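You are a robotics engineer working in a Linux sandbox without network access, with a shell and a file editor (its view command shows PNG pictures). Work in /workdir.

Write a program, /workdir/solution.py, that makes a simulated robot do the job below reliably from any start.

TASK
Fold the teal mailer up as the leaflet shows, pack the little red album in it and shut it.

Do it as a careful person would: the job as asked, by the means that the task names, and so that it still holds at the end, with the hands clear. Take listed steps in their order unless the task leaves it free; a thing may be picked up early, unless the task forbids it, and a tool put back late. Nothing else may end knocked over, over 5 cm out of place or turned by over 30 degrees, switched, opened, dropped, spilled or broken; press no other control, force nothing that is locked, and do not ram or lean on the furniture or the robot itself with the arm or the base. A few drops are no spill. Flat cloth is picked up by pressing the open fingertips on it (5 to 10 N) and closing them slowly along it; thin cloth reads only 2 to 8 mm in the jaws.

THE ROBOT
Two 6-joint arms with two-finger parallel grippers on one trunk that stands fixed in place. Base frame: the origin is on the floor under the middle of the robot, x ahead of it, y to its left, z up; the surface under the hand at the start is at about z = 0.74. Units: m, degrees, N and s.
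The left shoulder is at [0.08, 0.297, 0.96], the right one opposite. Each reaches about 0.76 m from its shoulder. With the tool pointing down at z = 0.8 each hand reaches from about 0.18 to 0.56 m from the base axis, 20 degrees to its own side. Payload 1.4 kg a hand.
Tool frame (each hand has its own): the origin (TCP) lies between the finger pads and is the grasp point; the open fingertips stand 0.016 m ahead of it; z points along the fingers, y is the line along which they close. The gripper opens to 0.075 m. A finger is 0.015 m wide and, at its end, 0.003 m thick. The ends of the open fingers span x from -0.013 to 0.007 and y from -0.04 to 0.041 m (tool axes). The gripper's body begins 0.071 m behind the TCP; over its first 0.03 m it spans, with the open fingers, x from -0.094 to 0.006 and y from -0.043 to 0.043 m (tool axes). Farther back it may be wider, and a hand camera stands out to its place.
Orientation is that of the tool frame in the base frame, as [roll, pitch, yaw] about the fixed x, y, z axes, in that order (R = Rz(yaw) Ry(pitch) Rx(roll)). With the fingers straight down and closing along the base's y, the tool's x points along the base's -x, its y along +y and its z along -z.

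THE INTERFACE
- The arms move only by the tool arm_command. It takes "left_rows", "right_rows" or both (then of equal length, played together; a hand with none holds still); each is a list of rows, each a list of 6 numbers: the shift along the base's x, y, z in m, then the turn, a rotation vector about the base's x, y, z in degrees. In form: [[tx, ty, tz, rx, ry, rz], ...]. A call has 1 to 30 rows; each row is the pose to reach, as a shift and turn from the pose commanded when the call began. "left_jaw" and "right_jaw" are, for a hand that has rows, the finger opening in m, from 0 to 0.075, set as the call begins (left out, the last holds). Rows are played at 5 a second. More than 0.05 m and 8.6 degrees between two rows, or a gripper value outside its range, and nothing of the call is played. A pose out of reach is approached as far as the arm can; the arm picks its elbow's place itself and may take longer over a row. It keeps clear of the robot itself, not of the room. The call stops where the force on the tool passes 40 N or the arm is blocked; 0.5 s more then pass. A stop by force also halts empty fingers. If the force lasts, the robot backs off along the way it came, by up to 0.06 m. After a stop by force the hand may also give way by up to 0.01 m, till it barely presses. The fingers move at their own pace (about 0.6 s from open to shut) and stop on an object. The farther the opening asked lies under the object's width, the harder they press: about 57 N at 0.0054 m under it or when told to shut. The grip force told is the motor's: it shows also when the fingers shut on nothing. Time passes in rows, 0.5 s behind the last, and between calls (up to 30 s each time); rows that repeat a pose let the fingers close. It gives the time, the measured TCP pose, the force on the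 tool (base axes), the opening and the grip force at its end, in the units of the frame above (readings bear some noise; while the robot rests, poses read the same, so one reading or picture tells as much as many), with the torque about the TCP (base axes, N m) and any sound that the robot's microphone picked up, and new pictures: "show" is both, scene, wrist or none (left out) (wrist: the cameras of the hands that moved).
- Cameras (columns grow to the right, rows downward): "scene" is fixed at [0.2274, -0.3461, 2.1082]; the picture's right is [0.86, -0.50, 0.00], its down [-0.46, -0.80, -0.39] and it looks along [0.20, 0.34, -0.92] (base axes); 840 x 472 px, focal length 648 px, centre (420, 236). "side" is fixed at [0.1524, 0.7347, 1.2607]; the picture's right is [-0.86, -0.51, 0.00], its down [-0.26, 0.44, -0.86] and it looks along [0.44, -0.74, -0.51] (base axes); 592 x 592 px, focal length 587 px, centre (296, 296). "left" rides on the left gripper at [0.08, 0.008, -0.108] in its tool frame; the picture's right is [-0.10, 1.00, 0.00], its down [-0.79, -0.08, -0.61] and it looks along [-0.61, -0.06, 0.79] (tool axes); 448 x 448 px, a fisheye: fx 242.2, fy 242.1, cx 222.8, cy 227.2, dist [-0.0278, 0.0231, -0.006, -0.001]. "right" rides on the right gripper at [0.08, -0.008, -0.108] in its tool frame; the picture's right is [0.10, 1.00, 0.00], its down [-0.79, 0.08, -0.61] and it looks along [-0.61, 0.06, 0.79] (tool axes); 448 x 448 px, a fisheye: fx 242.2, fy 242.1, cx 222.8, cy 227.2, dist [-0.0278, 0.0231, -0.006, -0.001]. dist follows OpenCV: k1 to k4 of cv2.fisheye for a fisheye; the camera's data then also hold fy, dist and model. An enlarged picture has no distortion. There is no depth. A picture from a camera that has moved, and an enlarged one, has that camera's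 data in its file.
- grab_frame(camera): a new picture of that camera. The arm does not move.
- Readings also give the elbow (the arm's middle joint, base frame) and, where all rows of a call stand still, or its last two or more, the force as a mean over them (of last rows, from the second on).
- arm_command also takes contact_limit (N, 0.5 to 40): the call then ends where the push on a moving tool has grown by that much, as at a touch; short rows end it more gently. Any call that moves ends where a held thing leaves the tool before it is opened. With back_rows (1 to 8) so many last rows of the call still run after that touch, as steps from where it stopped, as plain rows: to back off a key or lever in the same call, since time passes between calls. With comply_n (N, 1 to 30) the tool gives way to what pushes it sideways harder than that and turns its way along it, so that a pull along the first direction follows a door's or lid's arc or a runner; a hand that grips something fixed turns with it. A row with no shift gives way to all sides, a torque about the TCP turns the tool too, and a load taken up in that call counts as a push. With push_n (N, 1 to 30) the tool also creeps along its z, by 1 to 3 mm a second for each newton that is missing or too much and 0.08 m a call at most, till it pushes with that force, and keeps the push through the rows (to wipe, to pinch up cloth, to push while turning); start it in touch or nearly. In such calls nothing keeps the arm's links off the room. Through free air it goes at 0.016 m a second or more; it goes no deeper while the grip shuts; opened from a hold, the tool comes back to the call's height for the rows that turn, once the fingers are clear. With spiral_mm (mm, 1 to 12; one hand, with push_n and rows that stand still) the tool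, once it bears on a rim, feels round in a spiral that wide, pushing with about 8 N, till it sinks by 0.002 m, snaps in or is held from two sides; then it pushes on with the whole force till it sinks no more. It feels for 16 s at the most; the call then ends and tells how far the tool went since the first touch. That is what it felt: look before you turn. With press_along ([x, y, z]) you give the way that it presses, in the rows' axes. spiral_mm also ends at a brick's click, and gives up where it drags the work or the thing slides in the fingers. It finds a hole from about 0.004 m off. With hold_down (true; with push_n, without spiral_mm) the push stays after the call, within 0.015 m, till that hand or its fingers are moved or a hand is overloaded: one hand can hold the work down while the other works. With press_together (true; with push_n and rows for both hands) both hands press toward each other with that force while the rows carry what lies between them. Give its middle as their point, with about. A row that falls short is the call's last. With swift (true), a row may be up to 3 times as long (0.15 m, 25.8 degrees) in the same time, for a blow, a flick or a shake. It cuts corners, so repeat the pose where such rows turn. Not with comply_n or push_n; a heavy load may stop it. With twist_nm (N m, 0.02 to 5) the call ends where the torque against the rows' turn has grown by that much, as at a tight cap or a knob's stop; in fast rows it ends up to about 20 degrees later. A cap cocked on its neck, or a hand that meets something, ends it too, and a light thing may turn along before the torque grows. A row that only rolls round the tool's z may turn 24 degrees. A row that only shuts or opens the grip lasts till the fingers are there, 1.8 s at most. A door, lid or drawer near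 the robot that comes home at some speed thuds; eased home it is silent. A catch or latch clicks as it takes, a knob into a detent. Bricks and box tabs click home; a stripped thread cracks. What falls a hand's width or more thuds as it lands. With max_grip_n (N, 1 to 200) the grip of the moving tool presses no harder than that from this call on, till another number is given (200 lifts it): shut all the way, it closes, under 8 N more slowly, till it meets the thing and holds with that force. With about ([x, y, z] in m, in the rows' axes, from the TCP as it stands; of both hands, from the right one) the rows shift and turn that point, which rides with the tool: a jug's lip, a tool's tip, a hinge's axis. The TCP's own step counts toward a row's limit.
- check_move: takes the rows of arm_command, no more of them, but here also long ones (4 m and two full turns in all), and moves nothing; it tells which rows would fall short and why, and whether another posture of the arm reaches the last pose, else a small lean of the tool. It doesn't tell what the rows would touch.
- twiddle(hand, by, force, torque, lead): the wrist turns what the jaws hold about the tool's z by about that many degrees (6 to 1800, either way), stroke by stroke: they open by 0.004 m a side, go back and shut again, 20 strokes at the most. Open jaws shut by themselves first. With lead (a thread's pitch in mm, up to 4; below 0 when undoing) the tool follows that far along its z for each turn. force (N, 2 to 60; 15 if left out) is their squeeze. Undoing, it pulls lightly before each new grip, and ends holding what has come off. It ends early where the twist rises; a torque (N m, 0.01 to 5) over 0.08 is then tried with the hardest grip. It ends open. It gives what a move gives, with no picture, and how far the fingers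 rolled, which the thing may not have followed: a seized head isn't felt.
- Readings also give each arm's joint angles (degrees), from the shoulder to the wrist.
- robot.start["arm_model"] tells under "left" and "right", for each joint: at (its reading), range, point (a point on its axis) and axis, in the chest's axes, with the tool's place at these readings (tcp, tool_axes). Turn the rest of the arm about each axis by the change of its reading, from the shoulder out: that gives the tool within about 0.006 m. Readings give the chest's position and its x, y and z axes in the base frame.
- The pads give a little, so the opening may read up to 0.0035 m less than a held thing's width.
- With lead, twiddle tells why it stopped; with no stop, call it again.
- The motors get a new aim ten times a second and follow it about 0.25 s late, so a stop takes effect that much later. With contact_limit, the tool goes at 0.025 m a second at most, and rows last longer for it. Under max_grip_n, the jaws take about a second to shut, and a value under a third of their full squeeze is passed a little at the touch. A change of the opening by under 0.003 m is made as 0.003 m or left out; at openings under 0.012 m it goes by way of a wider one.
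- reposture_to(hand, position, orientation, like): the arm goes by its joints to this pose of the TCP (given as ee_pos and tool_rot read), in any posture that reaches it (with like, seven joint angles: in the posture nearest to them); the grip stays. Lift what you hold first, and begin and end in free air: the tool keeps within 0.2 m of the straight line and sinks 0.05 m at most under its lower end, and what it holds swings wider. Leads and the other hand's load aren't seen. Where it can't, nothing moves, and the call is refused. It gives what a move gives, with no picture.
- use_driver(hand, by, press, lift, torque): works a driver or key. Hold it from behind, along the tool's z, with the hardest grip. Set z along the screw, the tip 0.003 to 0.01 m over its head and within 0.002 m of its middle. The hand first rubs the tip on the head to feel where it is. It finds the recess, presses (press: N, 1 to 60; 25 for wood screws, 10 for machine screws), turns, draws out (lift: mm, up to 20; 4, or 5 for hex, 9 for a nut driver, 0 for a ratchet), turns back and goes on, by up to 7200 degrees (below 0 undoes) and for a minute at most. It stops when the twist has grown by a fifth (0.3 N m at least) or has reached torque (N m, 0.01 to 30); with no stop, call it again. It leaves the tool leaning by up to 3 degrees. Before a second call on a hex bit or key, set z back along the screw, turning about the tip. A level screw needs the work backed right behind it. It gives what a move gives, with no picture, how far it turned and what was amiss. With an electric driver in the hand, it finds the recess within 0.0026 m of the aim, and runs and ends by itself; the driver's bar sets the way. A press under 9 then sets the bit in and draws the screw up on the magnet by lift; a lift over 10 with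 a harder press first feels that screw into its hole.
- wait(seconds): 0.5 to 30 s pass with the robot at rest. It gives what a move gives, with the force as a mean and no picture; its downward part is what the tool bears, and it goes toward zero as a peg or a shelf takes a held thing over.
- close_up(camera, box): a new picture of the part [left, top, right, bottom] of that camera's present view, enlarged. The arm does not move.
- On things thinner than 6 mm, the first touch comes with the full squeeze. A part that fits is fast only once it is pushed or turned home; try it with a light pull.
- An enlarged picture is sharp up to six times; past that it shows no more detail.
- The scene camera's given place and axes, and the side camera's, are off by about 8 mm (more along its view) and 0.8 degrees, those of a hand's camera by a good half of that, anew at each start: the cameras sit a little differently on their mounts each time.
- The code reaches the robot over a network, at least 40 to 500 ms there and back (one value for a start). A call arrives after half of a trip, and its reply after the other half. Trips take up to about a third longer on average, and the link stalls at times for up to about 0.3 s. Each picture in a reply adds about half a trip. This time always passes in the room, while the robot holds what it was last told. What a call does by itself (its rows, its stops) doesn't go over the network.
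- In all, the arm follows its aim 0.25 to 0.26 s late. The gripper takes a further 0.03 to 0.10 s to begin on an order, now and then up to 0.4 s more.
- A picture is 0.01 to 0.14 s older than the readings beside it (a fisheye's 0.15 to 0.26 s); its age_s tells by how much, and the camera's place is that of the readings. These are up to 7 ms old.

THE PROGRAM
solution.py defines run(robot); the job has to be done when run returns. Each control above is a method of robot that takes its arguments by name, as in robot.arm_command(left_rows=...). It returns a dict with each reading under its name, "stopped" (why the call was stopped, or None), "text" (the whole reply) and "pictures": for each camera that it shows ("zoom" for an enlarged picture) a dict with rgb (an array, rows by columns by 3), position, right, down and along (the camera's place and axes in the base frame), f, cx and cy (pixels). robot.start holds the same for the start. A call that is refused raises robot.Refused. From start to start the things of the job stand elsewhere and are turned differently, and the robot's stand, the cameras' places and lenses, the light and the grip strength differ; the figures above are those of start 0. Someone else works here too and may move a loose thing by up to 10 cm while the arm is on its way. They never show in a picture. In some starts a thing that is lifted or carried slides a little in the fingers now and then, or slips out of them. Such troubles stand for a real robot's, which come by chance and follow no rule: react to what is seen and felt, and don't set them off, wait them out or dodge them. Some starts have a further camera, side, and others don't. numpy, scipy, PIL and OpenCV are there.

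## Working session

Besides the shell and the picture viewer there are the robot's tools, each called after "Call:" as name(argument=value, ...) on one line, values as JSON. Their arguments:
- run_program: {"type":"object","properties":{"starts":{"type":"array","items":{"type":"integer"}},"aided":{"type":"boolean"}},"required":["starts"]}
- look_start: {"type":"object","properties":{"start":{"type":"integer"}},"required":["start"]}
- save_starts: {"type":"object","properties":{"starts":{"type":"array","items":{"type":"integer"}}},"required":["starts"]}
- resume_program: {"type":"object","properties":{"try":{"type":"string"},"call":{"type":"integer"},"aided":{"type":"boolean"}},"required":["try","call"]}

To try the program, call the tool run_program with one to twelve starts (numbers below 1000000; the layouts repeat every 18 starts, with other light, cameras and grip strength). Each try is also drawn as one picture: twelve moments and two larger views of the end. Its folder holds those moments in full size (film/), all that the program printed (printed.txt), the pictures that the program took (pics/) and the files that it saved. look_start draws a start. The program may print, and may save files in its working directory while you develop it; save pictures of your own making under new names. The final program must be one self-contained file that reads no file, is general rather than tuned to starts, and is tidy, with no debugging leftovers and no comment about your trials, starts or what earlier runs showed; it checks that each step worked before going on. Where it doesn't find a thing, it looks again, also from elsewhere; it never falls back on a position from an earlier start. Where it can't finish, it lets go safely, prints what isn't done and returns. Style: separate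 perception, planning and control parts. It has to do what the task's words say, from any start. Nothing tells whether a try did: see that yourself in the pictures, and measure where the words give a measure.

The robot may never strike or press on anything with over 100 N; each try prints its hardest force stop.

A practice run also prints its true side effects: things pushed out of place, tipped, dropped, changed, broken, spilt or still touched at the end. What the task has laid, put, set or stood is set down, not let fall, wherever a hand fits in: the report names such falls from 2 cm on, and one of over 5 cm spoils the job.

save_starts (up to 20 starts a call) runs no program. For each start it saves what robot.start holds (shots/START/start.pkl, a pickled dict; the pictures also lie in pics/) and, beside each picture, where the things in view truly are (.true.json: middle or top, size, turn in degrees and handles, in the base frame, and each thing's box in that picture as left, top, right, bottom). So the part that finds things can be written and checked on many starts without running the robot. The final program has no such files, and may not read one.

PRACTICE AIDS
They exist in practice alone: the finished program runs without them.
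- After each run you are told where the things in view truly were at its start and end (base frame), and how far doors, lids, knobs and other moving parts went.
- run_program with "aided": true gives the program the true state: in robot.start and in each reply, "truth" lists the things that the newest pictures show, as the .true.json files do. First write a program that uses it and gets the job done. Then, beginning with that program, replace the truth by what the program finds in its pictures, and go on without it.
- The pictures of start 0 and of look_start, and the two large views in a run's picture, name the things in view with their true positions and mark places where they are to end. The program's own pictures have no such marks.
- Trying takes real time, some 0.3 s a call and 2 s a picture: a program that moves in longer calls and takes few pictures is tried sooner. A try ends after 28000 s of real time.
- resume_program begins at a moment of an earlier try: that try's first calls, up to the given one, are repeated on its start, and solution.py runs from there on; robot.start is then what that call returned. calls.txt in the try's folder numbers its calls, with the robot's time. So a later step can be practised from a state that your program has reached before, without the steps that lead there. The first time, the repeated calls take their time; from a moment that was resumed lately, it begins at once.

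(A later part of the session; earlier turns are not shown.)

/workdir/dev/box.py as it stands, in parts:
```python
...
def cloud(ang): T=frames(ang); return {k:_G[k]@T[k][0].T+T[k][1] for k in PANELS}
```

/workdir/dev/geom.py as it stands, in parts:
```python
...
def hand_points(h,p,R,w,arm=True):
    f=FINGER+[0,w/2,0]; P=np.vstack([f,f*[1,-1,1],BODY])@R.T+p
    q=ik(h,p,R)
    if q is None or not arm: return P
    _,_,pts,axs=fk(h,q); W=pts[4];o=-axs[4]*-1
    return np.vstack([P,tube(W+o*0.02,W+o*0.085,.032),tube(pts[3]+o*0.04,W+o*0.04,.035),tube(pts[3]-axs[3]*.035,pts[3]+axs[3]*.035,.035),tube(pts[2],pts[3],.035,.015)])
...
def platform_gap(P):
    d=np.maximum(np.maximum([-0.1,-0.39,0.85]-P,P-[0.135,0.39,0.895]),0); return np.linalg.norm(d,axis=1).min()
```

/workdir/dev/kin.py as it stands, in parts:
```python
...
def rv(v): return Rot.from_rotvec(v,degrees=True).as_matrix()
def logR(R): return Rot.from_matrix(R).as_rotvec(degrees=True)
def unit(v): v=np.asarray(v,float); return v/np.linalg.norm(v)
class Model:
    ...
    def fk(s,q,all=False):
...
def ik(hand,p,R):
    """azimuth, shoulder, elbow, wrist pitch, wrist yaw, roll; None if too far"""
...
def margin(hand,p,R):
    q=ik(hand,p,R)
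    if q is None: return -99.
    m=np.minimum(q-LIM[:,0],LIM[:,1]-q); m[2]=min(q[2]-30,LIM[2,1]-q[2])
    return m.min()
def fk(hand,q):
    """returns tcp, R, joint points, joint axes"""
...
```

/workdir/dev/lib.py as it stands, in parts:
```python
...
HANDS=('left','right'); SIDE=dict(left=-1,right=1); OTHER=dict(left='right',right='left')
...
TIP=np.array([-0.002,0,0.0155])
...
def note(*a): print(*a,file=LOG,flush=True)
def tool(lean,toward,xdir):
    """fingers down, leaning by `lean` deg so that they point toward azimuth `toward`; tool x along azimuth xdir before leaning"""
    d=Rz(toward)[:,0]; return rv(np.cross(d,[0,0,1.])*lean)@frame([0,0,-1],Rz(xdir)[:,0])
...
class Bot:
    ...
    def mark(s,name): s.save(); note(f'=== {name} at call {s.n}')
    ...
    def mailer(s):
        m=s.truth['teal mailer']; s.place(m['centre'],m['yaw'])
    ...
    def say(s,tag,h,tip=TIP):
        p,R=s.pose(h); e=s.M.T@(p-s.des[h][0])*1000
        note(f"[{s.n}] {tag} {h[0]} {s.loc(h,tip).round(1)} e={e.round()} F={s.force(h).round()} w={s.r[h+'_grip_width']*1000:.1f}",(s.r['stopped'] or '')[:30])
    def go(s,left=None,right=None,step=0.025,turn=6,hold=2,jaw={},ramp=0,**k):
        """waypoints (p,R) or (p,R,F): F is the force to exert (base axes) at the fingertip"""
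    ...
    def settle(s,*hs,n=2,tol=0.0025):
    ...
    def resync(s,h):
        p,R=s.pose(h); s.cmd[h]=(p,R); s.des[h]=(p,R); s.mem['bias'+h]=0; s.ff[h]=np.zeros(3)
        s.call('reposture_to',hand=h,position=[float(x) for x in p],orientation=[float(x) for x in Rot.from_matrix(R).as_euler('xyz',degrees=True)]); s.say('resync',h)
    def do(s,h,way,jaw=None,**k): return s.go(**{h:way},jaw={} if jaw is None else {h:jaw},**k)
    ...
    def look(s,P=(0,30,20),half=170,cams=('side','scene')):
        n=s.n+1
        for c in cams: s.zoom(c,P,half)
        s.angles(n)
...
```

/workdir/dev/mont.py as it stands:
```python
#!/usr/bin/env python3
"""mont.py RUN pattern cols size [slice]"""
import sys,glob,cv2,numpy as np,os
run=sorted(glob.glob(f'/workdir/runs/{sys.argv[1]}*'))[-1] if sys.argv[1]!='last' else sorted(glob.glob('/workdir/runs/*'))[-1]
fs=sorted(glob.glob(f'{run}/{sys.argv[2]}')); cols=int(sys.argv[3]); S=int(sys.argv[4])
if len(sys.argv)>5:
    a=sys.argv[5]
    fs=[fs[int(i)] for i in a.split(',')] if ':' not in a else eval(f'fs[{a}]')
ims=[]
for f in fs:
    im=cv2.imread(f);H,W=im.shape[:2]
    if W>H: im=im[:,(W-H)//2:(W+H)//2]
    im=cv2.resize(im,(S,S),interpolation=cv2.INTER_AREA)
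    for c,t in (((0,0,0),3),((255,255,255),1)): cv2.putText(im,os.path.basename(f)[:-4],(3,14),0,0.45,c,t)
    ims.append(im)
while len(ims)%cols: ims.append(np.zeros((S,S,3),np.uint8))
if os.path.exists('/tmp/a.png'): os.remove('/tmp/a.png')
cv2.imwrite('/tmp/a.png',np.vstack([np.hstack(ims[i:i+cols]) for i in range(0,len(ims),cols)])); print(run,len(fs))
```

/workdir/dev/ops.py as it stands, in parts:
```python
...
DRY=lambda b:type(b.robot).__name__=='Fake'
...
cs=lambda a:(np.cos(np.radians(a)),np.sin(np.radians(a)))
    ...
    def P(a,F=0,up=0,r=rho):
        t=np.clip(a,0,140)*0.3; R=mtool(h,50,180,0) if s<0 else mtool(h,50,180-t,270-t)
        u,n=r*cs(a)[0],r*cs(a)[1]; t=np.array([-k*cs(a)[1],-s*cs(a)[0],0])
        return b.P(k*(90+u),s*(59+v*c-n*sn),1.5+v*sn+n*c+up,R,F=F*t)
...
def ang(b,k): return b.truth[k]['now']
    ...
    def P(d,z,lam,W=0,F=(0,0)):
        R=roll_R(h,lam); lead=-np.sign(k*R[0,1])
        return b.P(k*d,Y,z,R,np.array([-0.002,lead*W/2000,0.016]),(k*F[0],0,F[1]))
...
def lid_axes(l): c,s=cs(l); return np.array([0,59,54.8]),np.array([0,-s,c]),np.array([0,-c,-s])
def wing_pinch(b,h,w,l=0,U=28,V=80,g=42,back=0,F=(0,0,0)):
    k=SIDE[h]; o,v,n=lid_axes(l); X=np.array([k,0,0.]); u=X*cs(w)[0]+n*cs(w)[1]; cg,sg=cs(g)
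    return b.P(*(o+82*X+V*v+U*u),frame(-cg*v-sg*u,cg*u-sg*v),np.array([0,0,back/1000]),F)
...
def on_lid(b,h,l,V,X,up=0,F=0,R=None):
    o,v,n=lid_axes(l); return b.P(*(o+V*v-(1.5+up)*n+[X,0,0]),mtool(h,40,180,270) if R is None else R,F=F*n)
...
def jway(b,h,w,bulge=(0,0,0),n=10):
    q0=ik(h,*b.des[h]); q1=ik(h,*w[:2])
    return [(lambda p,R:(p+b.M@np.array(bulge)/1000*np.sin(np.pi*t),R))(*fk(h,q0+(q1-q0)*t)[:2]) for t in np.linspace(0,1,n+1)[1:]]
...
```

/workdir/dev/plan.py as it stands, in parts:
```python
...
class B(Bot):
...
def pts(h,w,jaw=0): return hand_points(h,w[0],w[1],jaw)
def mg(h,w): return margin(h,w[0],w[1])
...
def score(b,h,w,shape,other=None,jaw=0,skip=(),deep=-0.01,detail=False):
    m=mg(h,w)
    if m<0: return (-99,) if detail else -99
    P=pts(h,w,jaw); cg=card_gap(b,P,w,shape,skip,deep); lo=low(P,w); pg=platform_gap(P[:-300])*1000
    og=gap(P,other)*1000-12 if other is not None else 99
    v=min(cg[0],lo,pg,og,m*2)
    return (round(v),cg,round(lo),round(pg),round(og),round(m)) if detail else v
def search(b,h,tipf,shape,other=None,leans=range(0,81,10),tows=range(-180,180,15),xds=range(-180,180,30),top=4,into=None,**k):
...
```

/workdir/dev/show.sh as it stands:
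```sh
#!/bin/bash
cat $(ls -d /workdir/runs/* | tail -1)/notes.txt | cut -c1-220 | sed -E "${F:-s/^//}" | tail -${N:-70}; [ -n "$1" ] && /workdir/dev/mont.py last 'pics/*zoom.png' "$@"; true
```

View /tmp/a.png

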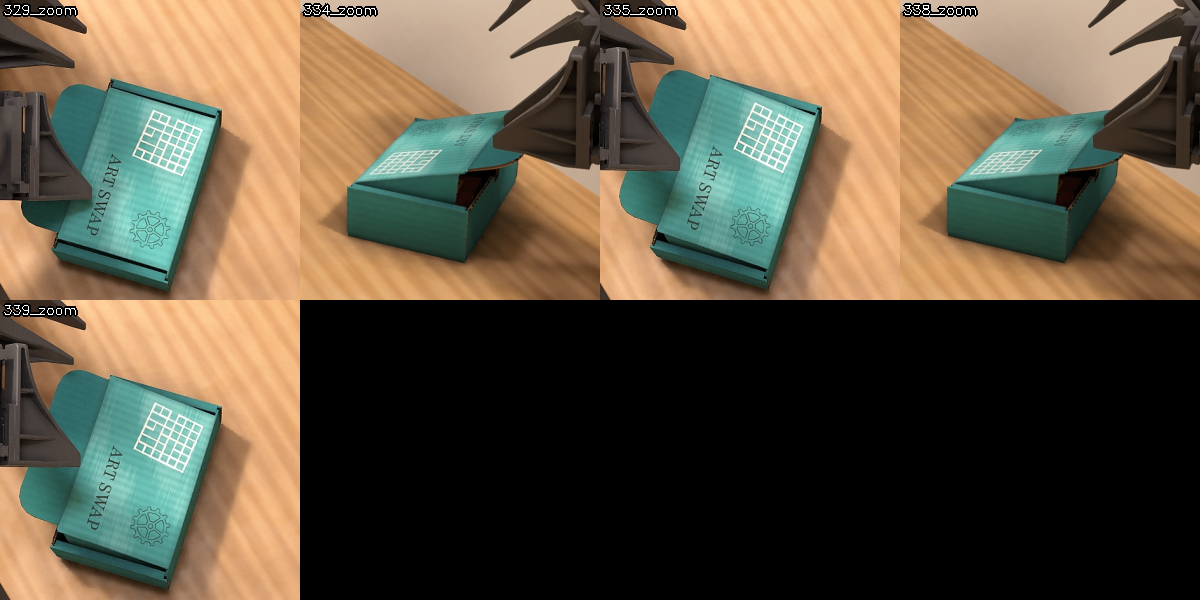

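```bash
cd /workdir; cat > dev/t.py <<'E'
from plan import *
b=B((0.457,-0.005),-95)
W=dict(fw=90,bw=90,llw=88,rlw=88,lfe=90,rfe=90,lbe=90,rbe=90,low=90,row=90,lwt=90,rwt=90,liw=90,riw=90)
def tp(l,t,s,R,X=0):
    o,v,n=lid_axes(l); d=v*cs(t)[0]+n*cs(t)[1]; m=-v*cs(t)[1]+n*cs(t)[0]
    return b.P(*(o+114.4*v+s*d-3*m+[X,0,0]),R)
path=[(71,0),(88,0),(85,60),(80,80),(65,95),(62,112),(74,112)]
out=[]
for le in range(20,71,10):
  for to in range(60,181,15):
    for x in range(-180,180,30):
        R=tool(le,to,x)
        if min(mg('right',tp(l,t,34,R)) for l,t in path)<4: continue
        out.append((min(score(b,'right',tp(l,t,34,R),dict(W,l=l,tf=t),deep=-0.005) for l,t in path),le,to,x))
out.sort(reverse=True); print(out[:8])
R=tool(*out[0][1:]); O=pts('right',tp(62,112,34,R))
search(b,'left',lambda R:b.P(0,63,38,R),dict(W,l=60,tf=112),O,top=8,deep=-0.02)
E
python3 dev/t.py
```

```text
[(11, 50, 90, 0), (10, 60, 90, 0), (10, 60, 90, -30), (10, 60, 90, -150), (10, 50, 105, 60), (10, 50, 90, 60), (10, 50, 90, 30), (np.float64(9.803008199475327), 60, 90, 30)]
    (20, 0, 150) (10, (10, 'l'), 64, 300, 21, 16)
    (10, 60, -30) (9, (9, 'l'), 68, 291, 29, 14)
    (10, 45, -30) (9, (9, 'l'), 66, 296, 30, 12)
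    (10, 30, -30) (9, (9, 'l'), 65, 302, 26, 7)
    (20, 15, -30) (8, (8, 'l'), 58, 304, 49, 22)
    (10, 0, 0) (8, (8, 'l'), 64, 343, 32, 6)
    (30, 0, -180) (7, (7, 'l'), 62, 339, 30, 14)
    (20, 15, 150) (7, (7, 'l'), 64, 290, 24, 28)
```

```bash
cd /workdir; cat >> dev/ops.py <<'E'
def tuck_at(b,l,t,s=34,F=0,up=0,X=0,R=None):
    o,v,n=lid_axes(l); d=v*cs(t)[0]+n*cs(t)[1]; m=-v*cs(t)[1]+n*cs(t)[0]
    return b.P(*(o+114.4*v+s*d-(3.5+up)*m+[X,0,0]),tool(50,100,20) if R is None else R,F=F*m)
def tuck_roll(b,l0):
    h='right'; look=lambda:(b.say('tip',h),b.look((0,-20,60),130)); RL=tool(20,10,150); T=lambda *a,**k:tuck_at(b,*a,**k)
    b.shape.update(l=l0,llw=88,rlw=88,fw=90,bw=90,lfe=90,rfe=90,lbe=90,rbe=90,low=90,row=90,lwt=90,rwt=90,liw=90,riw=90)
    b.go(left=[b.P(-70,20,150,tool(20,10,-100)),b.P(0,80,90,RL),b.P(0,80,40,RL)],right=[T(l0,0,up=45)],jaw=dict(left=0,right=0),turn=8); b.settle(*HANDS)
    b.do('left',b.P(0,65,40,RL),step=0.01); b.say('stop','left'); look()
    b.do(h,[T(l0,0),T(88,0,F=2),T(87,15,32,4),T(87,30,32,4)],step=0.008); look()
    b.do(h,[T(86,45,32,4),T(85,60,32,4)],step=0.008); look()
    b.do(h,[T(80,80,32,4.5)],step=0.008); look()
    b.do(h,[T(72,88,32,4.5),T(64,96,32,4.5)],step=0.008); look()
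    b.do(h,[T(60,113,32,4.5)],step=0.008); look(); b.mark('tuck over')
    b.do(h,[T(68,113,32,4.5),T(76,110,32,4.5)],step=0.008); look(); b.say('stop','left'); b.mark('tuck in')
E
cat > solution.py <<'E'
import sys; sys.path.insert(0,'/workdir/dev')
from ops import *
def run(robot):
    b=Bot(robot,('062_start14',280))
    tuck_roll(b,71)
E
dev/dry.py 14
```

```text
FAIL reach left after call 280: [-46.  44. 138.] q=[-27.8042  64.6254  28.1389  76.0808 -16.707   32.6956]
```

```bash
cd /workdir; sed -i 's/b.go(left=\[b.P(-70,20,150,tool(20,10,-100)),b.P(0,80,90,RL),b.P(0,80,40,RL)\]/b.go(left=jway(b,"left",b.P(0,80,85,RL),(-20,0,40))+[b.P(0,80,40,RL)]/; s/RL=tool(20,10,150); T=/RL=tool(26,15,150); T=/' dev/ops.py; dev/dry.py 14
```

```text
call 281: hands 0 
call 291: {'r:tf': 5}
call 294: {'r:tf': 1}
call 297: {'r:tf': 1}
call 300: {'r:tf': 0}
dry ok 302 calls
```

```bash
cd /workdir; python3 - <<'E'
s=open('dev/ops.py').read()
s=s.replace('''    b.go(left=jway(b,"left",b.P(0,80,85,RL),(-20,0,40))+[b.P(0,80,40,RL)],right=[T(l0,0,up=45)],jaw=dict(left=0,right=0),turn=8); b.settle(*HANDS)''',
'''    b.do(h,jway(b,h,T(l0,0,up=45,X=90),(30,0,10)),jaw=0.0,turn=8,hold=0)
    b.do('left',jway(b,"left",b.P(0,80,85,RL),(-20,30,40))+[b.P(0,80,40,RL)],jaw=0.0,turn=8); b.do(h,T(l0,0,up=25)); b.settle(*HANDS)''')
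open('dev/ops.py','w').write(s)
E
dev/dry.py 14
```

```text
call 281: joint 3 
call 282: hands 13 
call 293: {'r:tf': 5}
call 296: {'r:tf': 1}
call 299: {'r:tf': 1}
call 302: {'r:tf': 0}
dry ok 304 calls
```

Call:
resume_program(try="062_start14", call=280, aided=true)

```text
start 14: the program ran to its end; ended at 701 s after 26 calls; force stops 0; side effects: swap box lid is still touched; swap box back is still touched; picture: runs/063_start14/film.png
truly, at the start (base frame, m): teal mailer middle [0.43, 0.047, 0.741], turned -79.0 degrees; little red album middle [0.632, -0.148, 0.751], turned -163.0 degrees; teal mailer inside top [0.434, 0.048, 0.743], turned -79.0 degrees; teal mailer left front ear middle [0.326, 0.145, 0.741], turned to -0.0 degrees (shut 90.0, open 0.0); teal mailer front wall middle [0.347, 0.031, 0.741], turned to 0.0 degrees (shut 90.0, open 0.0); teal mailer left outer wall middle [0.408, 0.165, 0.741], turned to -0.0 degrees (shut 90.0, open 0.0); teal mailer left wall top middle [0.402, 0.194, 0.741], turned to 0.0 degrees (shut 90.0, open 0.0); teal mailer left inner wall middle [0.397, 0.223, 0.741], turned to 0.0 degrees (shut 90.0, open 0.0); teal mailer right front ear middle [0.369, -0.083, 0.741], turned to -0.0 degrees (shut 90.0, open 0.0); teal mailer left back ear middle [0.491, 0.177, 0.741], turned to 0.0 degrees (shut 90.0, open 0.0); teal mailer back wall middle [0.515, 0.063, 0.741], turned to -0.0 degrees (shut 90.0, open 0.0); teal mailer right outer wall middle [0.453, -0.071, 0.741], turned to -0.0 degrees (shut 90.0, open 0.0); teal mailer right wall top middle [0.458, -0.1, 0.741], turned to 0.0 degrees (shut 90.0, open 0.0); teal mailer right back ear middle [0.535, -0.051, 0.741], turned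 to 0.0 degrees (shut 90.0, open 0.0); teal mailer right inner wall middle [0.464, -0.129, 0.741], turned to 0.0 degrees (shut 90.0, open 0.0); teal mailer left lid wing middle [0.579, 0.178, 0.741], turned to 0.0 degrees (shut 90.0, open 0.0)
truly, at the end (base frame, m): teal mailer middle [0.451, -0.004, 0.741], turned -95.0 degrees; little red album middle [0.439, 0.006, 0.754], turned 1.0 degrees; teal mailer inside top [0.455, -0.004, 0.743], turned -95.0 degrees; teal mailer back wall middle [0.509, -0.009, 0.768], turned to 91.4 degrees (shut 90.0, open 0.0); teal mailer tuck flap middle [0.373, 0.002, 0.818], turned to 1.5 degrees (shut 90.0, open 0.0); teal mailer lid middle [0.452, -0.004, 0.804], turned to 78.6 degrees (shut 90.0, open 0.0); teal mailer front wall middle [0.392, 0.001, 0.768], turned to 89.7 degrees (shut 90.0, open 0.0); teal mailer right lid wing middle [0.44, -0.086, 0.786], turned to 88.4 degrees (shut 90.0, open 0.0); teal mailer right wall top middle [0.443, -0.094, 0.795], turned to 86.0 degrees (shut 90.0, open 0.0); teal mailer right front ear middle [0.41, -0.091, 0.767], turned to 89.5 degrees (shut 90.0, open 0.0); teal mailer left lid wing middle [0.454, 0.078, 0.786], turned to 88.4 degrees (shut 90.0, open 0.0); teal mailer left wall top middle [0.458, 0.086, 0.794], turned to 90.7 degrees (shut 90.0, open 0.0); teal mailer right inner wall middle [0.444, -0.09, 0.769], turned to 93.2 degrees (shut 90.0, open 0.0); teal mailer left outer wall middle [0.458, 0.089, 0.768], turned to 89.5 degrees (shut 90.0, open 0.0); teal mailer left front ear middle [0.425, 0.088, 0.767], turned to 89.5 degrees (shut 90.0, open 0.0); teal mailer right outer wall middle [0.443, -0.097, 0.768], turned to 89.5 degrees (shut 90.0, open 0.0)
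truly, parts that move: teal mailer left front ear turns from 90 (shut) to 0 (open) degrees: -0 at the start, -0 to 89.5 on the way, 89.5 at the end; teal mailer front wall turns from 90 (shut) to 0 (open) degrees: 0 at the start, 0 to 89.7 on the way, 89.7 at the end; teal mailer left outer wall turns from 90 (shut) to 0 (open) degrees: -0 at the start, -0 to 89.5 on the way, 89.5 at the end; teal mailer left wall top turns from 90 (shut) to 0 (open) degrees: 0 at the start, 0 to 90.8 on the way, 90.7 at the end; teal mailer left inner wall turns from 90 (shut) to 0 (open) degrees: 0 at the start, 0 to 88.5 on the way, 88.5 at the end; teal mailer right front ear turns from 90 (shut) to 0 (open) degrees: -0 at the start, -0 to 89.5 on the way, 89.5 at the end; teal mailer left back ear turns from 90 (shut) to 0 (open) degrees: 0 at the start, 0 to 0 on the way, 0 at the end; teal mailer back wall turns from 90 (shut) to 0 (open) degrees: -0 at the start, -0 to 91.4 on the way, 91.4 at the end
```

```bash
cd /workdir; F='s/ (l|r)(be|fe|iw|ow|wt)=[0-9]+//g;s/array//g' dev/show.sh 7 224 1:
```

```text
    settle ('l', ([-2.6, -1.4, -2.5]), ([ 0.1,  0.5, -0.6,  1. ,  0.1,  0.1]), ([ 1,  1,  1, -1, -1,  1])) ('r', ([ 0.1,  0. , -4.3]), ([-0.1,  0.4,  0.4, -0.9,  0.4,  0.1]), ([ 1,  1, -1,  
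    settle ('l', ([-1.6,  0.5, -2.1]), ([ 0.1,  0.4, -0.4,  0.3,  0.1,  0. ]), ([ 1, -1,  1, -1, -1,  1])) ('r', ([0.2, 0.8, 1.1]), ([-0.2, -0.3,  0.2, -0.5,  0.2,  0.1]), ([ 1, -1, -1,  1, 
    settled ('l', ([-1.9, -0.1, -2.9]), ([ 0.2,  0. ,  0.7, -0.6,  0.1,  0. ])) ('r', ([0.1, 0.8, 1.3]), ([-0.2, -0.3,  0.2, -0.4,  0.2,  0.1]))
[286] stop l [-1.7 65.8 39.2] e=[-2.  1. -1.] F=[ 1.  4. -1.] w=0.0 
[286] tip r [ -0.2 -71.2 131.6] e=[-0.  1.  2.] F=[ 1.  1. -1.] w=0.0 
       bw=91 fw=90 llw=88 l=71 rlw=88 [-0. -8.  1.] 0 0
[289] tip r [  1.5 -84.5  51.3] e=[1. 1. 2.] F=[ 3. -3.  6.] w=0.0 
       bw=91 fw=90 llw=89 l=88 rlw=89 tf=6 [-0. -8.  1.] 0 0
[292] tip r [ -1.8 -69.   52.8] e=[-2.  7. 12.] F=[ 2. -3.  4.] w=0.0 
       bw=91 fw=90 llw=89 l=88 rlw=89 tf=4 [-0. -7.  1.] 0 0
[295] tip r [  1.5 -58.8  55. ] e=[1. 9. 9.] F=[-0. -0. -2.] w=0.0 
       bw=91 fw=90 llw=89 l=88 rlw=89 tf=2 [-0. -6.  1.] 0 0
[298] tip r [  3.6 -50.7  82.1] e=[3. 7. 6.] F=[-0.  1. -2.] w=0.0 
       bw=91 fw=90 llw=88 l=78 rlw=88 tf=2 [-0. -6.  1.] 0 0
[301] tip r [  5.  -36.6  90.3] e=[ 5. 10.  9.] F=[-1.  0. -2.] w=0.0 
       bw=91 fw=90 llw=88 l=77 rlw=88 tf=2 [-0. -6.  1.] 0 0
=== tuck over at call 303
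[304] tip r [  4.  -37.2  68.6] e=[ 4. 14. 17.] F=[ 0. -0.  2.] w=0.0 
       bw=91 fw=90 llw=88 l=79 rlw=88 tf=2 [-0. -6.  1.] 0 0
[306] stop l [-0.2 66.6 40.6] e=[-0.  1.  1.] F=[ 2.  3. -0.] w=0.0 
=== tuck in at call 306
/workdir/runs/063_start14 14
```

View /tmp/a.png

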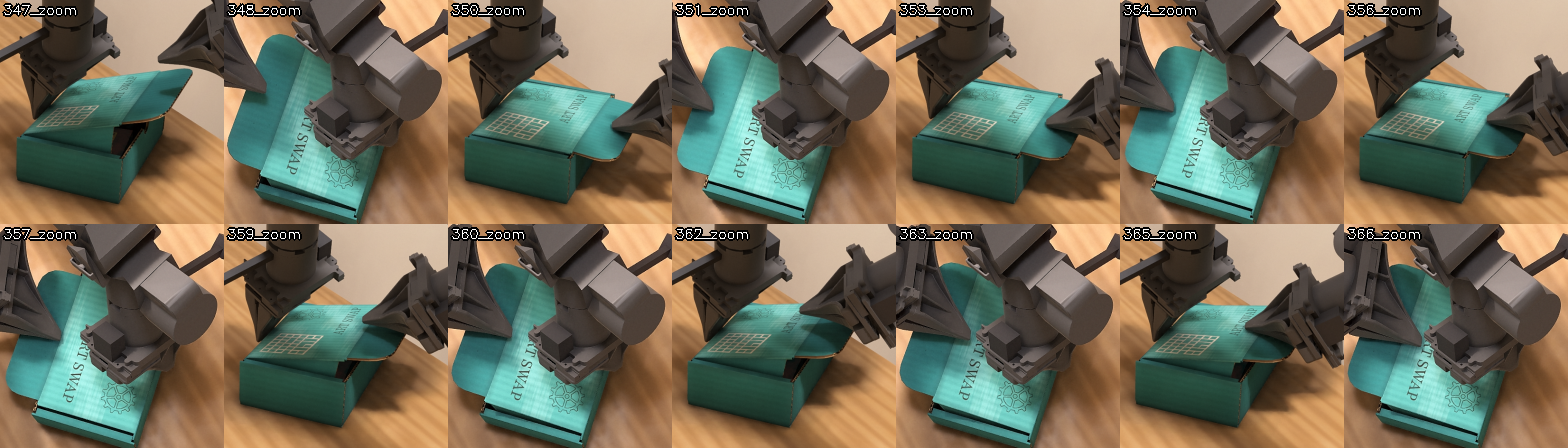

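```bash
cd /workdir; python3 - <<'E'
s=open('dev/ops.py').read()
s=s[:s.index('def tuck_roll')]
s+='''CLOSED=dict(llw=88,rlw=88,fw=90,bw=90,lfe=90,rfe=90,lbe=90,rbe=90,low=90,row=90,lwt=90,rwt=90,liw=90,riw=90)
def spine(b,up=0,F=(0,0)):
    R=tool(26,90,180); return b.P(-8,60+up*0.6,55+up,R,np.array([-0.008,np.sign(R[1,1])*-0.007,-0.002]),(0,-F[0],-F[1]))
def tuck_roll(b,l0):
    h='right'; look=lambda:(b.say('tip',h),b.look((0,-20,60),130)); T=lambda *a,**k:tuck_at(b,*a,**k)
    b.shape.update(CLOSED,l=l0)
    b.do(h,jway(b,h,T(l0,0,up=45,X=110),(30,0,10)),jaw=0.0,turn=8,hold=0)
    b.do('left',jway(b,"left",spine(b,40),(-40,30,40))+[spine(b,15)],jaw=0.0,turn=8); b.do(h,T(l0,0,38,up=25)); b.settle(*HANDS)
    b.do('left',[spine(b),spine(b,0,(0,6))],step=0.01); b.say('stop','left'); look(); b.mailer()
    def run(*ws):
        b.go(right=[T(*w) for w in ws],left=[spine(b,0,(w[3]*cs(w[0]+w[1]-180)[0],6)) for w in ws],step=0.008); look()
    run((l0,0,38,0),(88,0,38,2),(87,15,38,6),(87,30,38,8))
    run((86,45,38,8),(85,60,38,8))
    run((80,80,38,9))
    run((72,88,38,9),(64,96,38,9))
    run((60,113,38,9)); b.mark('tuck over')
    run((68,113,36,9),(75,110,36,9)); b.say('stop','left'); b.mark('tuck in')
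'''
open('dev/ops.py','w').write(s)
E
dev/dry.py 14
```

```text
call 281: joint 3 
call 283: hands 9 
call 284: hands 3 
call 287: hands 7 
call 296: {'r:tf': 0}
call 299: {'r:tf': 1}
call 302: {'r:tf': 1}
dry ok 304 calls
```

```bash
cd /workdir; cat > dev/t.py <<'E'
from plan import *
b=B((0.457,-0.005),-95)
path=[(71,0,25),(88,0,0),(85,60,0),(80,80,0),(65,95,0),(60,113,0),(74,112,0)]
for RL in ((26,90,180),(22,90,180),(26,70,180)):
  R=tool(*RL); w=b.P(-8,60,55,R,np.array([-0.008,np.sign(R[1,1])*-0.007,-0.002])); O=pts('left',w); print(RL,score(b,'left',w,dict(CLOSED,l=58,tf=110),detail=True))
  out=[]
  for le in (50,60,68):
    for to in (90,105,120,135):
      for x in (-30,0,30,60,-150,180):
        R=tool(le,to,x); ws=[tuck_at(b,l,t,38,up=u,R=R) for l,t,u in path]
        if min(mg('right',w) for w in ws)<4: continue
        out.append((round(min(score(b,'right',w,dict(CLOSED,l=p[0],tf=p[1]),O,deep=-0.005) for w,p in zip(ws,path))),le,to,x))
  out.sort(reverse=True); print(out[:6])
E
python3 dev/t.py
```

```text
(26, 90, 180) (4, (4, 'l'), 67, 268, 99, 34)
[(11, 68, 90, 0), (11, 50, 90, 60), (10, 60, 90, -150), (9, 68, 90, -150), (9, 60, 105, 0), (9, 50, 105, 60)]
(22, 90, 180) (5, (5, 'l'), 67, 283, 99, 26)
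[(11, 68, 90, 0), (11, 50, 90, 60), (10, 60, 90, -150), (9, 68, 90, -150), (9, 60, 105, 0), (9, 50, 105, 60)]
(26, 70, 180) (4, (4, 'l'), 65, 270, 99, 42)
[(11, 68, 90, 0), (11, 68, 90, -30), (11, 60, 90, 0), (11, 50, 90, 60), (10, 60, 90, -150), (9, 68, 90, -150)]
```

```bash
cd /workdir; sed -i 's/tool(50,100,20) if R is None/tool(61,102,5) if R is None/; s/R=tool(26,90,180); return b.P(-8,60/R=tool(23,85,180); return b.P(-8,60/' dev/ops.py; dev/dry.py 14
```

```text
call 281: joint 3 
call 287: platform 14 
call 290: platform 14 
call 296: {'r:tf': 1}
call 299: {'r:tf': 1}
call 302: {'r:tf': 1}
dry ok 304 calls
```

Call:
resume_program(try="062_start14", call=280, aided=true)

```text
start 14: the program ran to its end; ended at 701 s after 25 calls; force stops 0; side effects: swap box back is still touched; swap box lid is still touched; picture: runs/064_start14/film.png
truly, at the start (base frame, m): teal mailer middle [0.43, 0.047, 0.741], turned -79.0 degrees; little red album middle [0.632, -0.148, 0.751], turned -163.0 degrees; teal mailer inside top [0.434, 0.048, 0.743], turned -79.0 degrees; teal mailer left front ear middle [0.326, 0.145, 0.741], turned to -0.0 degrees (shut 90.0, open 0.0); teal mailer front wall middle [0.347, 0.031, 0.741], turned to 0.0 degrees (shut 90.0, open 0.0); teal mailer left outer wall middle [0.408, 0.165, 0.741], turned to -0.0 degrees (shut 90.0, open 0.0); teal mailer left wall top middle [0.402, 0.194, 0.741], turned to 0.0 degrees (shut 90.0, open 0.0); teal mailer left inner wall middle [0.397, 0.223, 0.741], turned to 0.0 degrees (shut 90.0, open 0.0); teal mailer right front ear middle [0.369, -0.083, 0.741], turned to -0.0 degrees (shut 90.0, open 0.0); teal mailer left back ear middle [0.491, 0.177, 0.741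], turned to 0.0 degrees (shut 90.0, open 0.0); teal mailer back wall middle [0.515, 0.063, 0.741], turned to -0.0 degrees (shut 90.0, open 0.0); teal mailer right outer wall middle [0.453, -0.071, 0.741], turned to -0.0 degrees (shut 90.0, open 0.0); teal mailer right wall top middle [0.458, -0.1, 0.741], turned to 0.0 degrees (shut 90.0, open 0.0); teal mailer right back ear middle [0.535, -0.051, 0.741], turned to 0.0 degrees (shut 90.0, open 0.0); teal mailer right inner wall middle [0.464, -0.129, 0.741], turned to 0.0 degrees (shut 90.0, open 0.0); teal mailer left lid wing middle [0.579, 0.178, 0.741], turned to 0.0 degrees (shut 90.0, open 0.0)
truly, at the end (base frame, m): teal mailer middle [0.433, -0.007, 0.741], turned -90.0 degrees; little red album middle [0.42, 0.004, 0.754], turned 4.0 degrees; teal mailer inside top [0.437, -0.007, 0.743], turned -90.0 degrees; teal mailer back wall middle [0.491, -0.008, 0.768], turned to 91.4 degrees (shut 90.0, open 0.0); teal mailer lid middle [0.435, -0.007, 0.808], turned to 74.5 degrees (shut 90.0, open 0.0); teal mailer tuck flap middle [0.357, -0.007, 0.818], turned to 25.6 degrees (shut 90.0, open 0.0); teal mailer front wall middle [0.374, -0.007, 0.768], turned to 90.7 degrees (shut 90.0, open 0.0); teal mailer right lid wing middle [0.428, -0.09, 0.79], turned to 88.3 degrees (shut 90.0, open 0.0); teal mailer right wall top middle [0.432, -0.098, 0.795], turned to 86.0 degrees (shut 90.0, open 0.0); teal mailer left lid wing middle [0.429, 0.075, 0.79], turned to 88.3 degrees (shut 90.0, open 0.0); teal mailer left wall top middle [0.433, 0.083, 0.794], turned to 90.8 degrees (shut 90.0, open 0.0); teal mailer left inner wall middle [0.433, 0.079, 0.768], turned to 88.5 degrees (shut 90.0, open 0.0); teal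 mailer right inner wall middle [0.432, -0.094, 0.769], turned to 93.2 degrees (shut 90.0, open 0.0); teal mailer left outer wall middle [0.433, 0.086, 0.768], turned to 89.5 degrees (shut 90.0, open 0.0); teal mailer right front ear middle [0.4, -0.097, 0.766], turned to 89.5 degrees (shut 90.0, open 0.0); teal mailer right outer wall middle [0.432, -0.101, 0.768], turned to 89.5 degrees (shut 90.0, open 0.0)
truly, parts that move: teal mailer left front ear turns from 90 (shut) to 0 (open) degrees: -0 at the start, -0 to 89.5 on the way, 89.5 at the end; teal mailer front wall turns from 90 (shut) to 0 (open) degrees: 0 at the start, 0 to 91.5 on the way, 90.7 at the end; teal mailer left outer wall turns from 90 (shut) to 0 (open) degrees: -0 at the start, -0 to 89.5 on the way, 89.5 at the end; teal mailer left wall top turns from 90 (shut) to 0 (open) degrees: 0 at the start, 0 to 90.8 on the way, 90.8 at the end; teal mailer left inner wall turns from 90 (shut) to 0 (open) degrees: 0 at the start, 0 to 88.5 on the way, 88.5 at the end; teal mailer right front ear turns from 90 (shut) to 0 (open) degrees: -0 at the start, -0 to 89.5 on the way, 89.5 at the end; teal mailer left back ear turns from 90 (shut) to 0 (open) degrees: 0 at the start, 0 to 0 on the way, 0 at the end; teal mailer back wall turns from 90 (shut) to 0 (open) degrees: -0 at the start, -0 to 91.5 on the way, 91.4 at the end
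```

```bash
cd /workdir; F='s/ (l|r)(be|fe|iw|ow|wt)=[0-9]+//g;s/array//g;/settle/d' dev/show.sh 7 224 1:
```

```text
[285] stop l [-14.9  72.8  40.5] e=[-2. -0. -1.] F=[-0.  3.  4.] w=0.0 
[285] tip r [  0.1 -75.6 133.1] e=[0. 0. 2.] F=[-0.  1. -2.] w=0.0 
       bw=91 fw=90 llw=88 l=71 rlw=88 [0. 0. 1.] 0 0
[288] tip r [  8.6 -92.3  40.8] e=[ 8. -2. -5.] F=[ 2. -3.  6.] w=0.0 
       bw=91 fw=90 llw=89 l=87 rlw=89 tf=19 [ 0. -1.  1.] 0 0
[291] tip r [  9.4 -84.1  28.3] e=[ 9. -4. -7.] F=[ 2. -7.  5.] w=0.0 
       bw=92 fw=92 llw=89 l=87 rlw=89 tf=42 [ 0. -1.  1.] 0 0
[294] tip r [ 10.5 -72.8  31.4] e=[10. -3. -8.] F=[ 2. -9.  0.] w=0.0 
       bw=92 fw=92 llw=89 l=86 rlw=89 tf=53 [ 0. -1.  1.] 2 0
[297] tip r [ 13.8 -55.1  65.5] e=[13.  5. -5.] F=[ 1. -5.  0.] w=0.0 
       bw=91 fw=91 llw=88 l=82 rlw=88 tf=26 [ 3. -8.  1.] 5 0
[300] tip r [ 12.3 -30.   89. ] e=[12. 18. 14.] F=[-1. -0. -2.] w=0.0 
       bw=91 fw=91 llw=88 l=74 rlw=88 tf=26 [  4. -24.   1.] 5 0
=== tuck over at call 302
[303] tip r [  9.2 -28.8  73.7] e=[ 8. 22. 24.] F=[ 2. -0.  2.] w=0.0 
       bw=91 fw=91 llw=88 l=74 rlw=88 tf=26 [  4. -24.   1.] 5 0
[305] stop l [-16.3  44.5  37.1] e=[ -3. -27.  -4.] F=[1. 7. 7.] w=0.0 
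=== tuck in at call 305
/workdir/runs/064_start14 14
```

View /tmp/a.png

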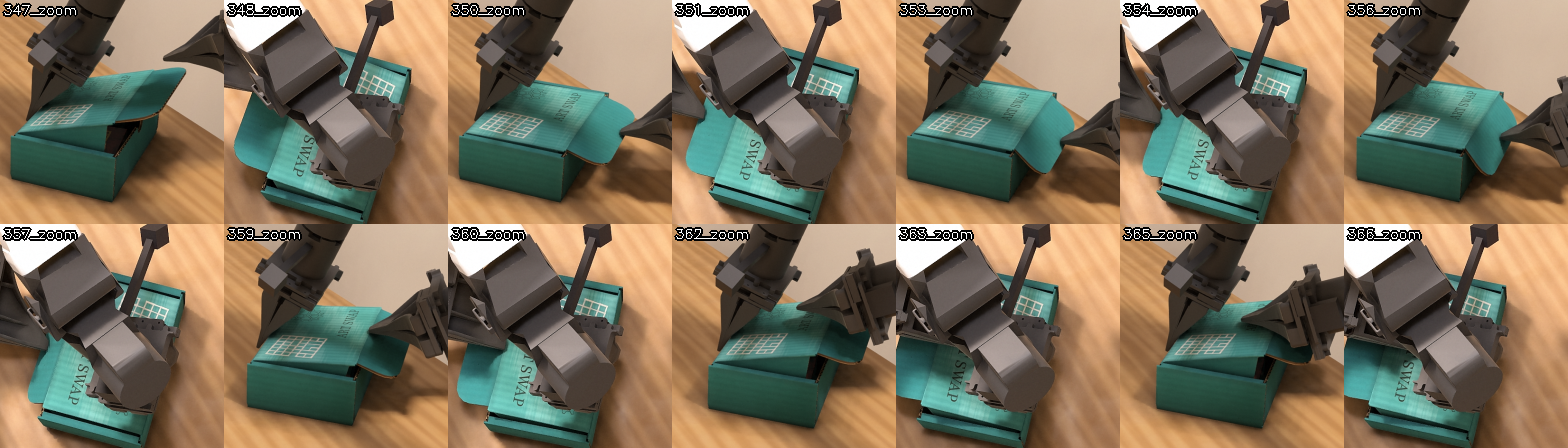

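```bash
cd /workdir; cat >> dev/ops.py <<'E'
def lid_down(b,end=66):
    look=lambda:b.look((0,0,80),150); h='right'; b.shape.update(CLOSED,l=38)
    b.do(h,wing_pinch(b,h,93,38),jaw=0.036,hold=3); b.do(h,wing_pinch(b,h,90,38,back=60),step=0.015,hold=0); b.resync(h); look(); b.mailer()
    l=36 if DRY(b) else ang(b,'lid'); R=tool(25,150,-60); L=lambda l,**k:on_lid(b,h,l,100,25,R=R,**k)
    b.do(h,jway(b,h,L(l,up=25),(70,0,50)),jaw=0.0,turn=8,hold=0); b.do(h,[L(l),L(l+3,F=2)],step=0.01); b.say('on lid',h)
    b.do('left',wing_pinch(b,'left',93,38),jaw=0.036,hold=3); look(); b.do('left',wing_pinch(b,'left',90,38,back=70),step=0.015,hold=0); b.resync('left'); look()
    b.do(h,[L(a,F=2.5) for a in np.linspace(l+3,end,4)[1:]],step=0.01,hold=15); look()
    b.do(h,[L(end-12),L(end-20,up=20)],step=0.012); look(); b.mailer(); b.mark('lid down')
def tuck_edge(b,l,t,th,F=0,a=20,up=0):
    """the fingers' sloping edges, th from the vertical, on the tuck's free edge"""
    o,v,n=lid_axes(l); d=v*cs(t)[0]+n*cs(t)[1]; p=o+114.4*v+46.3*d; u=unit(o-p); w=np.array([0,cs(th)[0],-cs(th)[1]])
    return b.P(*(p-up*w),tool(37-th,90,-90),np.array([-0.008-0.00075*a,0,0.016-a/1000]),F*unit(u+0.5*w))
def backstop(b,y=65,z=42,F=0): return b.P(0,y,z,tool(26,15,150),F=(0,-F,0))
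def tuck_paddle(b):
    h='right'; look=lambda:(b.say('tip',h),b.look((0,-20,80),130)); l0=52 if DRY(b) else ang(b,'lid'); E=lambda *a,**k:tuck_edge(b,*a,**k)
    b.shape.update(CLOSED,l=l0)
    b.do(h,jway(b,h,E(l0,0,45,up=25),(0,0,20)),jaw=0.03,turn=8,hold=0)
    b.do('left',jway(b,"left",backstop(b,85,85),(-70,30,40))+[backstop(b,85)],jaw=0.0,turn=8); b.settle(*HANDS)
    b.do('left',backstop(b),step=0.01); b.say('stop','left'); look(); b.mailer()
    def run(*ws):
        b.shape.update(l=ws[-1][0],tf=ws[-1][1]); b.go(right=[E(*w) for w in ws],left=[backstop(b,F=0.6*w[3]) for w in ws],step=0.008); look()
    l=l0+5
    run((l0,0,45,0),(l,0,45,2),(l,20,45,4))
    run((l,40,42,5))
    run((l,60,36,6))
    run((l,80,28,7))
    run((l,102,16,8)); b.mark('tuck folded')
    run((l,80,25,3),(l,55,30,0)); b.mark('tuck free')
E
cat > solution.py <<'E'
import sys; sys.path.insert(0,'/workdir/dev')
from ops import *
def run(robot):
    b=Bot(robot,('053_start14',244))
    lid_down(b); tuck_paddle(b)
E
dev/dry.py 14
```

```text
call 246: {'l:llw': 7}
call 250: {'l:llw': 7, 'r:tf': 1, 'r:l': 1, 'r:rlw': 5}
call 251: {'l:llw': 7, 'r:tf': 5}
call 252: {'r:tf': 5}
call 255: {'r:tf': 5}
call 259: {'r:tf': 1, 'r:l': 1}
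call 262: {'r:l': 3, 'r:tf': 1}
call 265: hands 12 joint 5 
call 266: hands 0 joint 5 {'l:tf': 1, 'l:l': 1, 'l:llw': 2}
call 267: hands 1 joint 5 {'l:l': 7}
call 270: hands 0 joint 5 
call 273: hands 1 
call 276: hands 1 
call 279: hands 1 {'r:tf': 7}
call 282: hands 0 {'r:l': 4, 'r:tf': 2}
call 285: hands 1 {'r:l': 6, 'r:tf': 1}
dry ok 287 calls
```

```bash
cd /workdir; cat > dev/t.py <<'E'
from plan import *
b=B((0.45,0.0),-90)
path=[(50,0,45),(55,20,45),(55,40,42),(55,60,36),(58,80,28),(60,102,16)]
for side in (0,20):
  def E(l,t,th):
    o,v,n=lid_axes(l); d=v*cs(t)[0]+n*cs(t)[1]; p=o+114.4*v+46.3*d
    return b.P(*p,rv([0,side,0])@tool(37-th,90,-90),np.array([-0.023,0,-0.004]))
  ws=[E(*p) for p in path]; print(side,[round(mg('right',w)) for w in ws])
  O=np.vstack([pts('right',w,0.02) for w in ws[::2]+ws[-1:]])
  search(b,'left',lambda R:b.P(0,65,42,R),dict(CLOSED,l=45),O,top=6,deep=-0.02,leans=(20,35,50,60),tows=range(-45,46,15))
E
python3 dev/t.py
```

```text
0 [3, 12, 19, 29, 41, 57]
    (50, -15, -180) (8, (8, 'l'), 38, 355, 16, 9)
    (50, -15, -30) (7, (7, 'bw'), 16, 345, 10, 5)
    (60, -15, 150) (4, (4, 'bw'), 12, 326, 11, 21)
    (60, -15, -180) (4, (4, 'bw'), 12, 357, 38, 11)
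    (50, 0, -120) (4, (4, 'l'), 53, 283, 31, 30)
    (50, 0, -150) (3, (3, 'l'), 42, 314, 15, 37)
20 [26, 33, 41, 51, 64, 62]
    (50, -15, -180) (8, (8, 'l'), 38, 355, 33, 9)
    (35, 0, -150) (8, (8, 'l'), 61, 313, 26, 21)
    (50, -15, 150) (7, (7, 'l'), 38, 321, 13, 23)
    (50, -15, -30) (7, (7, 'bw'), 16, 345, 24, 5)
    (20, -15, 0) (6, (6, 'l'), 61, 344, 30, 4)
    (35, 0, -180) (5, (5, 'l'), 64, 337, 6, 31)
```

```bash
cd /workdir; python3 - <<'E'
s=open('dev/ops.py').read()
s=s.replace("tool(37-th,90,-90),np.array","rv([0,20,0])@tool(37-th,90,-90),np.array").replace("b.P(0,y,z,tool(26,15,150),F=(0,-F,0))","b.P(0,y,z,tool(42,-5,-165),F=(0,-F,0))")
s=s.replace("b.do(h,jway(b,h,L(l,up=25),(70,0,50)),jaw=0.0","b.do(h,jway(b,h,b.P(130,0,190,R),(20,0,0),5)+[L(l,up=25)],jaw=0.0")
s=s.replace("b.do(h,jway(b,h,E(l0,0,45,up=25),(0,0,20)),jaw=0.03,","b.do(h,jway(b,h,E(l0,0,45,up=25),(20,-10,45)),jaw=0.02,")
s=s.replace('''jway(b,"left",backstop(b,85,85),(-70,30,40))+[backstop(b,85)]''','''jway(b,"left",b.P(-130,80,90,tool(42,-5,-165)),(-40,0,10),6)+[backstop(b,85,70),backstop(b,85)]''')
s=s.replace("b.shape.update(CLOSED,l=38)","b.shape.update(CLOSED,l=38,tf=0)").replace("    b.do(h,[L(a,F=2.5) for a in np.linspace(l+3,end,4)[1:]]","    b.shape.update(l=end); b.do(h,[L(a,F=2.5) for a in np.linspace(l+3,end,4)[1:]]")
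open('dev/ops.py','w').write(s)
E
dev/dry.py 14
```

```text
call 246: {'l:llw': 7}
call 250: {'l:llw': 7, 'r:l': 1, 'r:tf': 1, 'r:rlw': 2}
call 251: {'l:llw': 7, 'r:tf': 5}
call 252: {'r:tf': 5}
call 255: {'r:tf': 5}
call 266: hands 1 {'l:l': 1, 'l:tf': 1, 'l:llw': 1, 'l:low': 3, 'l:lwt': 3, 'l:liw': 6}
call 276: {'r:tf': 4}
call 279: {'r:l': 2, 'r:tf': 2}
call 282: {'r:l': 1, 'r:tf': 1}
call 285: {'r:l': 1, 'r:tf': 1}
dry ok 287 calls
```

```bash
cd /workdir; cat >> dev/ops.py <<'E'
import geom
from scipy.spatial import cKDTree
def travel(b,h,goal,want=0.025,jaw=None):
    """a way through free air from the present pose to goal"""
    o=OTHER[h]; w=max(b.jaw[h],jaw or 0)
    card=np.vstack(list(box.cloud(b.shape).values()))/1000@b.M.T+b.c
    T=cKDTree(card); To=cKDTree(geom.hand_points(o,*b.des[o],b.jaw[o])[::2])
    (p0,R0),(p1,R1)=b.des[h],goal[:2]; q0,q1=ik(h,p0,R0),ik(h,p1,R1); v=logR(R1@R0.T); ts=np.linspace(0,1,13)[1:]
    def way(x,joint):
        out=[]
        for t in ts:
            s=np.clip((t-x[6])/(1-x[6]-x[7]),0,1)
            R=fk(h,q0+(q1-q0)*s)[1] if joint else rv(v*s)@R0
            tip=(p0+R0@TIP)*(1-t)+(p1+R1@TIP)*t+x[:3]*np.interp(t,[0,.25,.75,1],[0,1,0,0])+x[3:6]*np.interp(t,[0,.25,.75,1],[0,0,1,0])
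            out.append((tip-R@TIP,R))
        return out
    def cost(x,joint,best):
        c=(np.linalg.norm(x[:3])+np.linalg.norm(x[3:6]))*3; q=q0
        for p,R in way(x,joint)[:-1]:
            m=margin(h,p,R)
            if m<0: return 1e3-m
            q2=ik(h,p,R); c+=max(0,np.abs(q2-q).max()-25)/10; q=q2
            P=geom.hand_points(h,p,R,w)[::3]
            d=[T.query(P,distance_upper_bound=want)[0].min(),To.query(P,distance_upper_bound=want+0.012)[0].min()-0.012,P[:,2].min()-0.735,geom.platform_gap(P[:-100]),m/250]
            c+=sum(10*max(0,1-e/want)**2 for e in d)
            if c>best: break
        return c
    rng=np.random.default_rng(0); best=(1e9,None,None)
    for joint in (0,1):
        for up in (0,0.05,0.1):
            x=np.array([0,0,up,0,0,up,0.1,0.1]); c=cost(x,joint,best[0])
            if c<best[0]: best=(c,x,joint)
    for i in range(150):
        if best[0]<0.8: break
        x=best[1]+rng.normal(size=8)*([0.03]*6+[0.1]*2)*(rng.random(8)<0.5); x[6:]=np.clip(x[6:],0,0.4); joint=best[2] if rng.random()<0.85 else 1-best[2]
        c=cost(x,joint,best[0])
        if c<best[0]: best=(c,x,joint)
    note(f'    travel {h} cost {best[0]:.1f}')
    return b.do(h,way(*best[1:]),jaw=jaw,step=0.03,turn=8,hold=0)
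E
python3 - <<'E'
s=open('/workdir/dev/ops.py').read()
s=s.replace("b.do(h,jway(b,h,b.P(130,0,190,R),(20,0,0),5)+[L(l,up=25)],jaw=0.0,turn=8,hold=0)","travel(b,h,L(l,up=25),jaw=0.0)")
s=s.replace("b.do(h,jway(b,h,E(l0,0,45,up=25),(20,-10,45)),jaw=0.02,turn=8,hold=0)","travel(b,h,E(l0,0,45,up=25),jaw=0.02)")
s=s.replace('''b.do('left',jway(b,"left",b.P(-130,80,90,tool(42,-5,-165)),(-40,0,10),6)+[backstop(b,85,70),backstop(b,85)],jaw=0.0,turn=8); b.settle(*HANDS)''','''travel(b,'left',backstop(b,85),jaw=0.0); b.go(**b.des); b.settle(*HANDS)''')
open('/workdir/dev/ops.py','w').write(s)
E
time dev/dry.py 14; grep travel /tmp/dry/notes.txt
```

```text
call 246: {'l:llw': 7}
call 250: {'l:llw': 7}
call 251: {'l:llw': 7, 'r:tf': 5}
call 252: {'r:tf': 5}
call 255: {'r:tf': 5}
call 277: {'r:tf': 4}
call 280: {'r:l': 2, 'r:tf': 2}
call 283: {'r:l': 1, 'r:tf': 1}
call 286: {'r:l': 1, 'r:tf': 1}
dry ok 288 calls
    travel right cost 0.8
    travel right cost 0.6
    travel left cost 1.0
real	0m5.301s
user	0m5.246s
sys	0m0.119s
```

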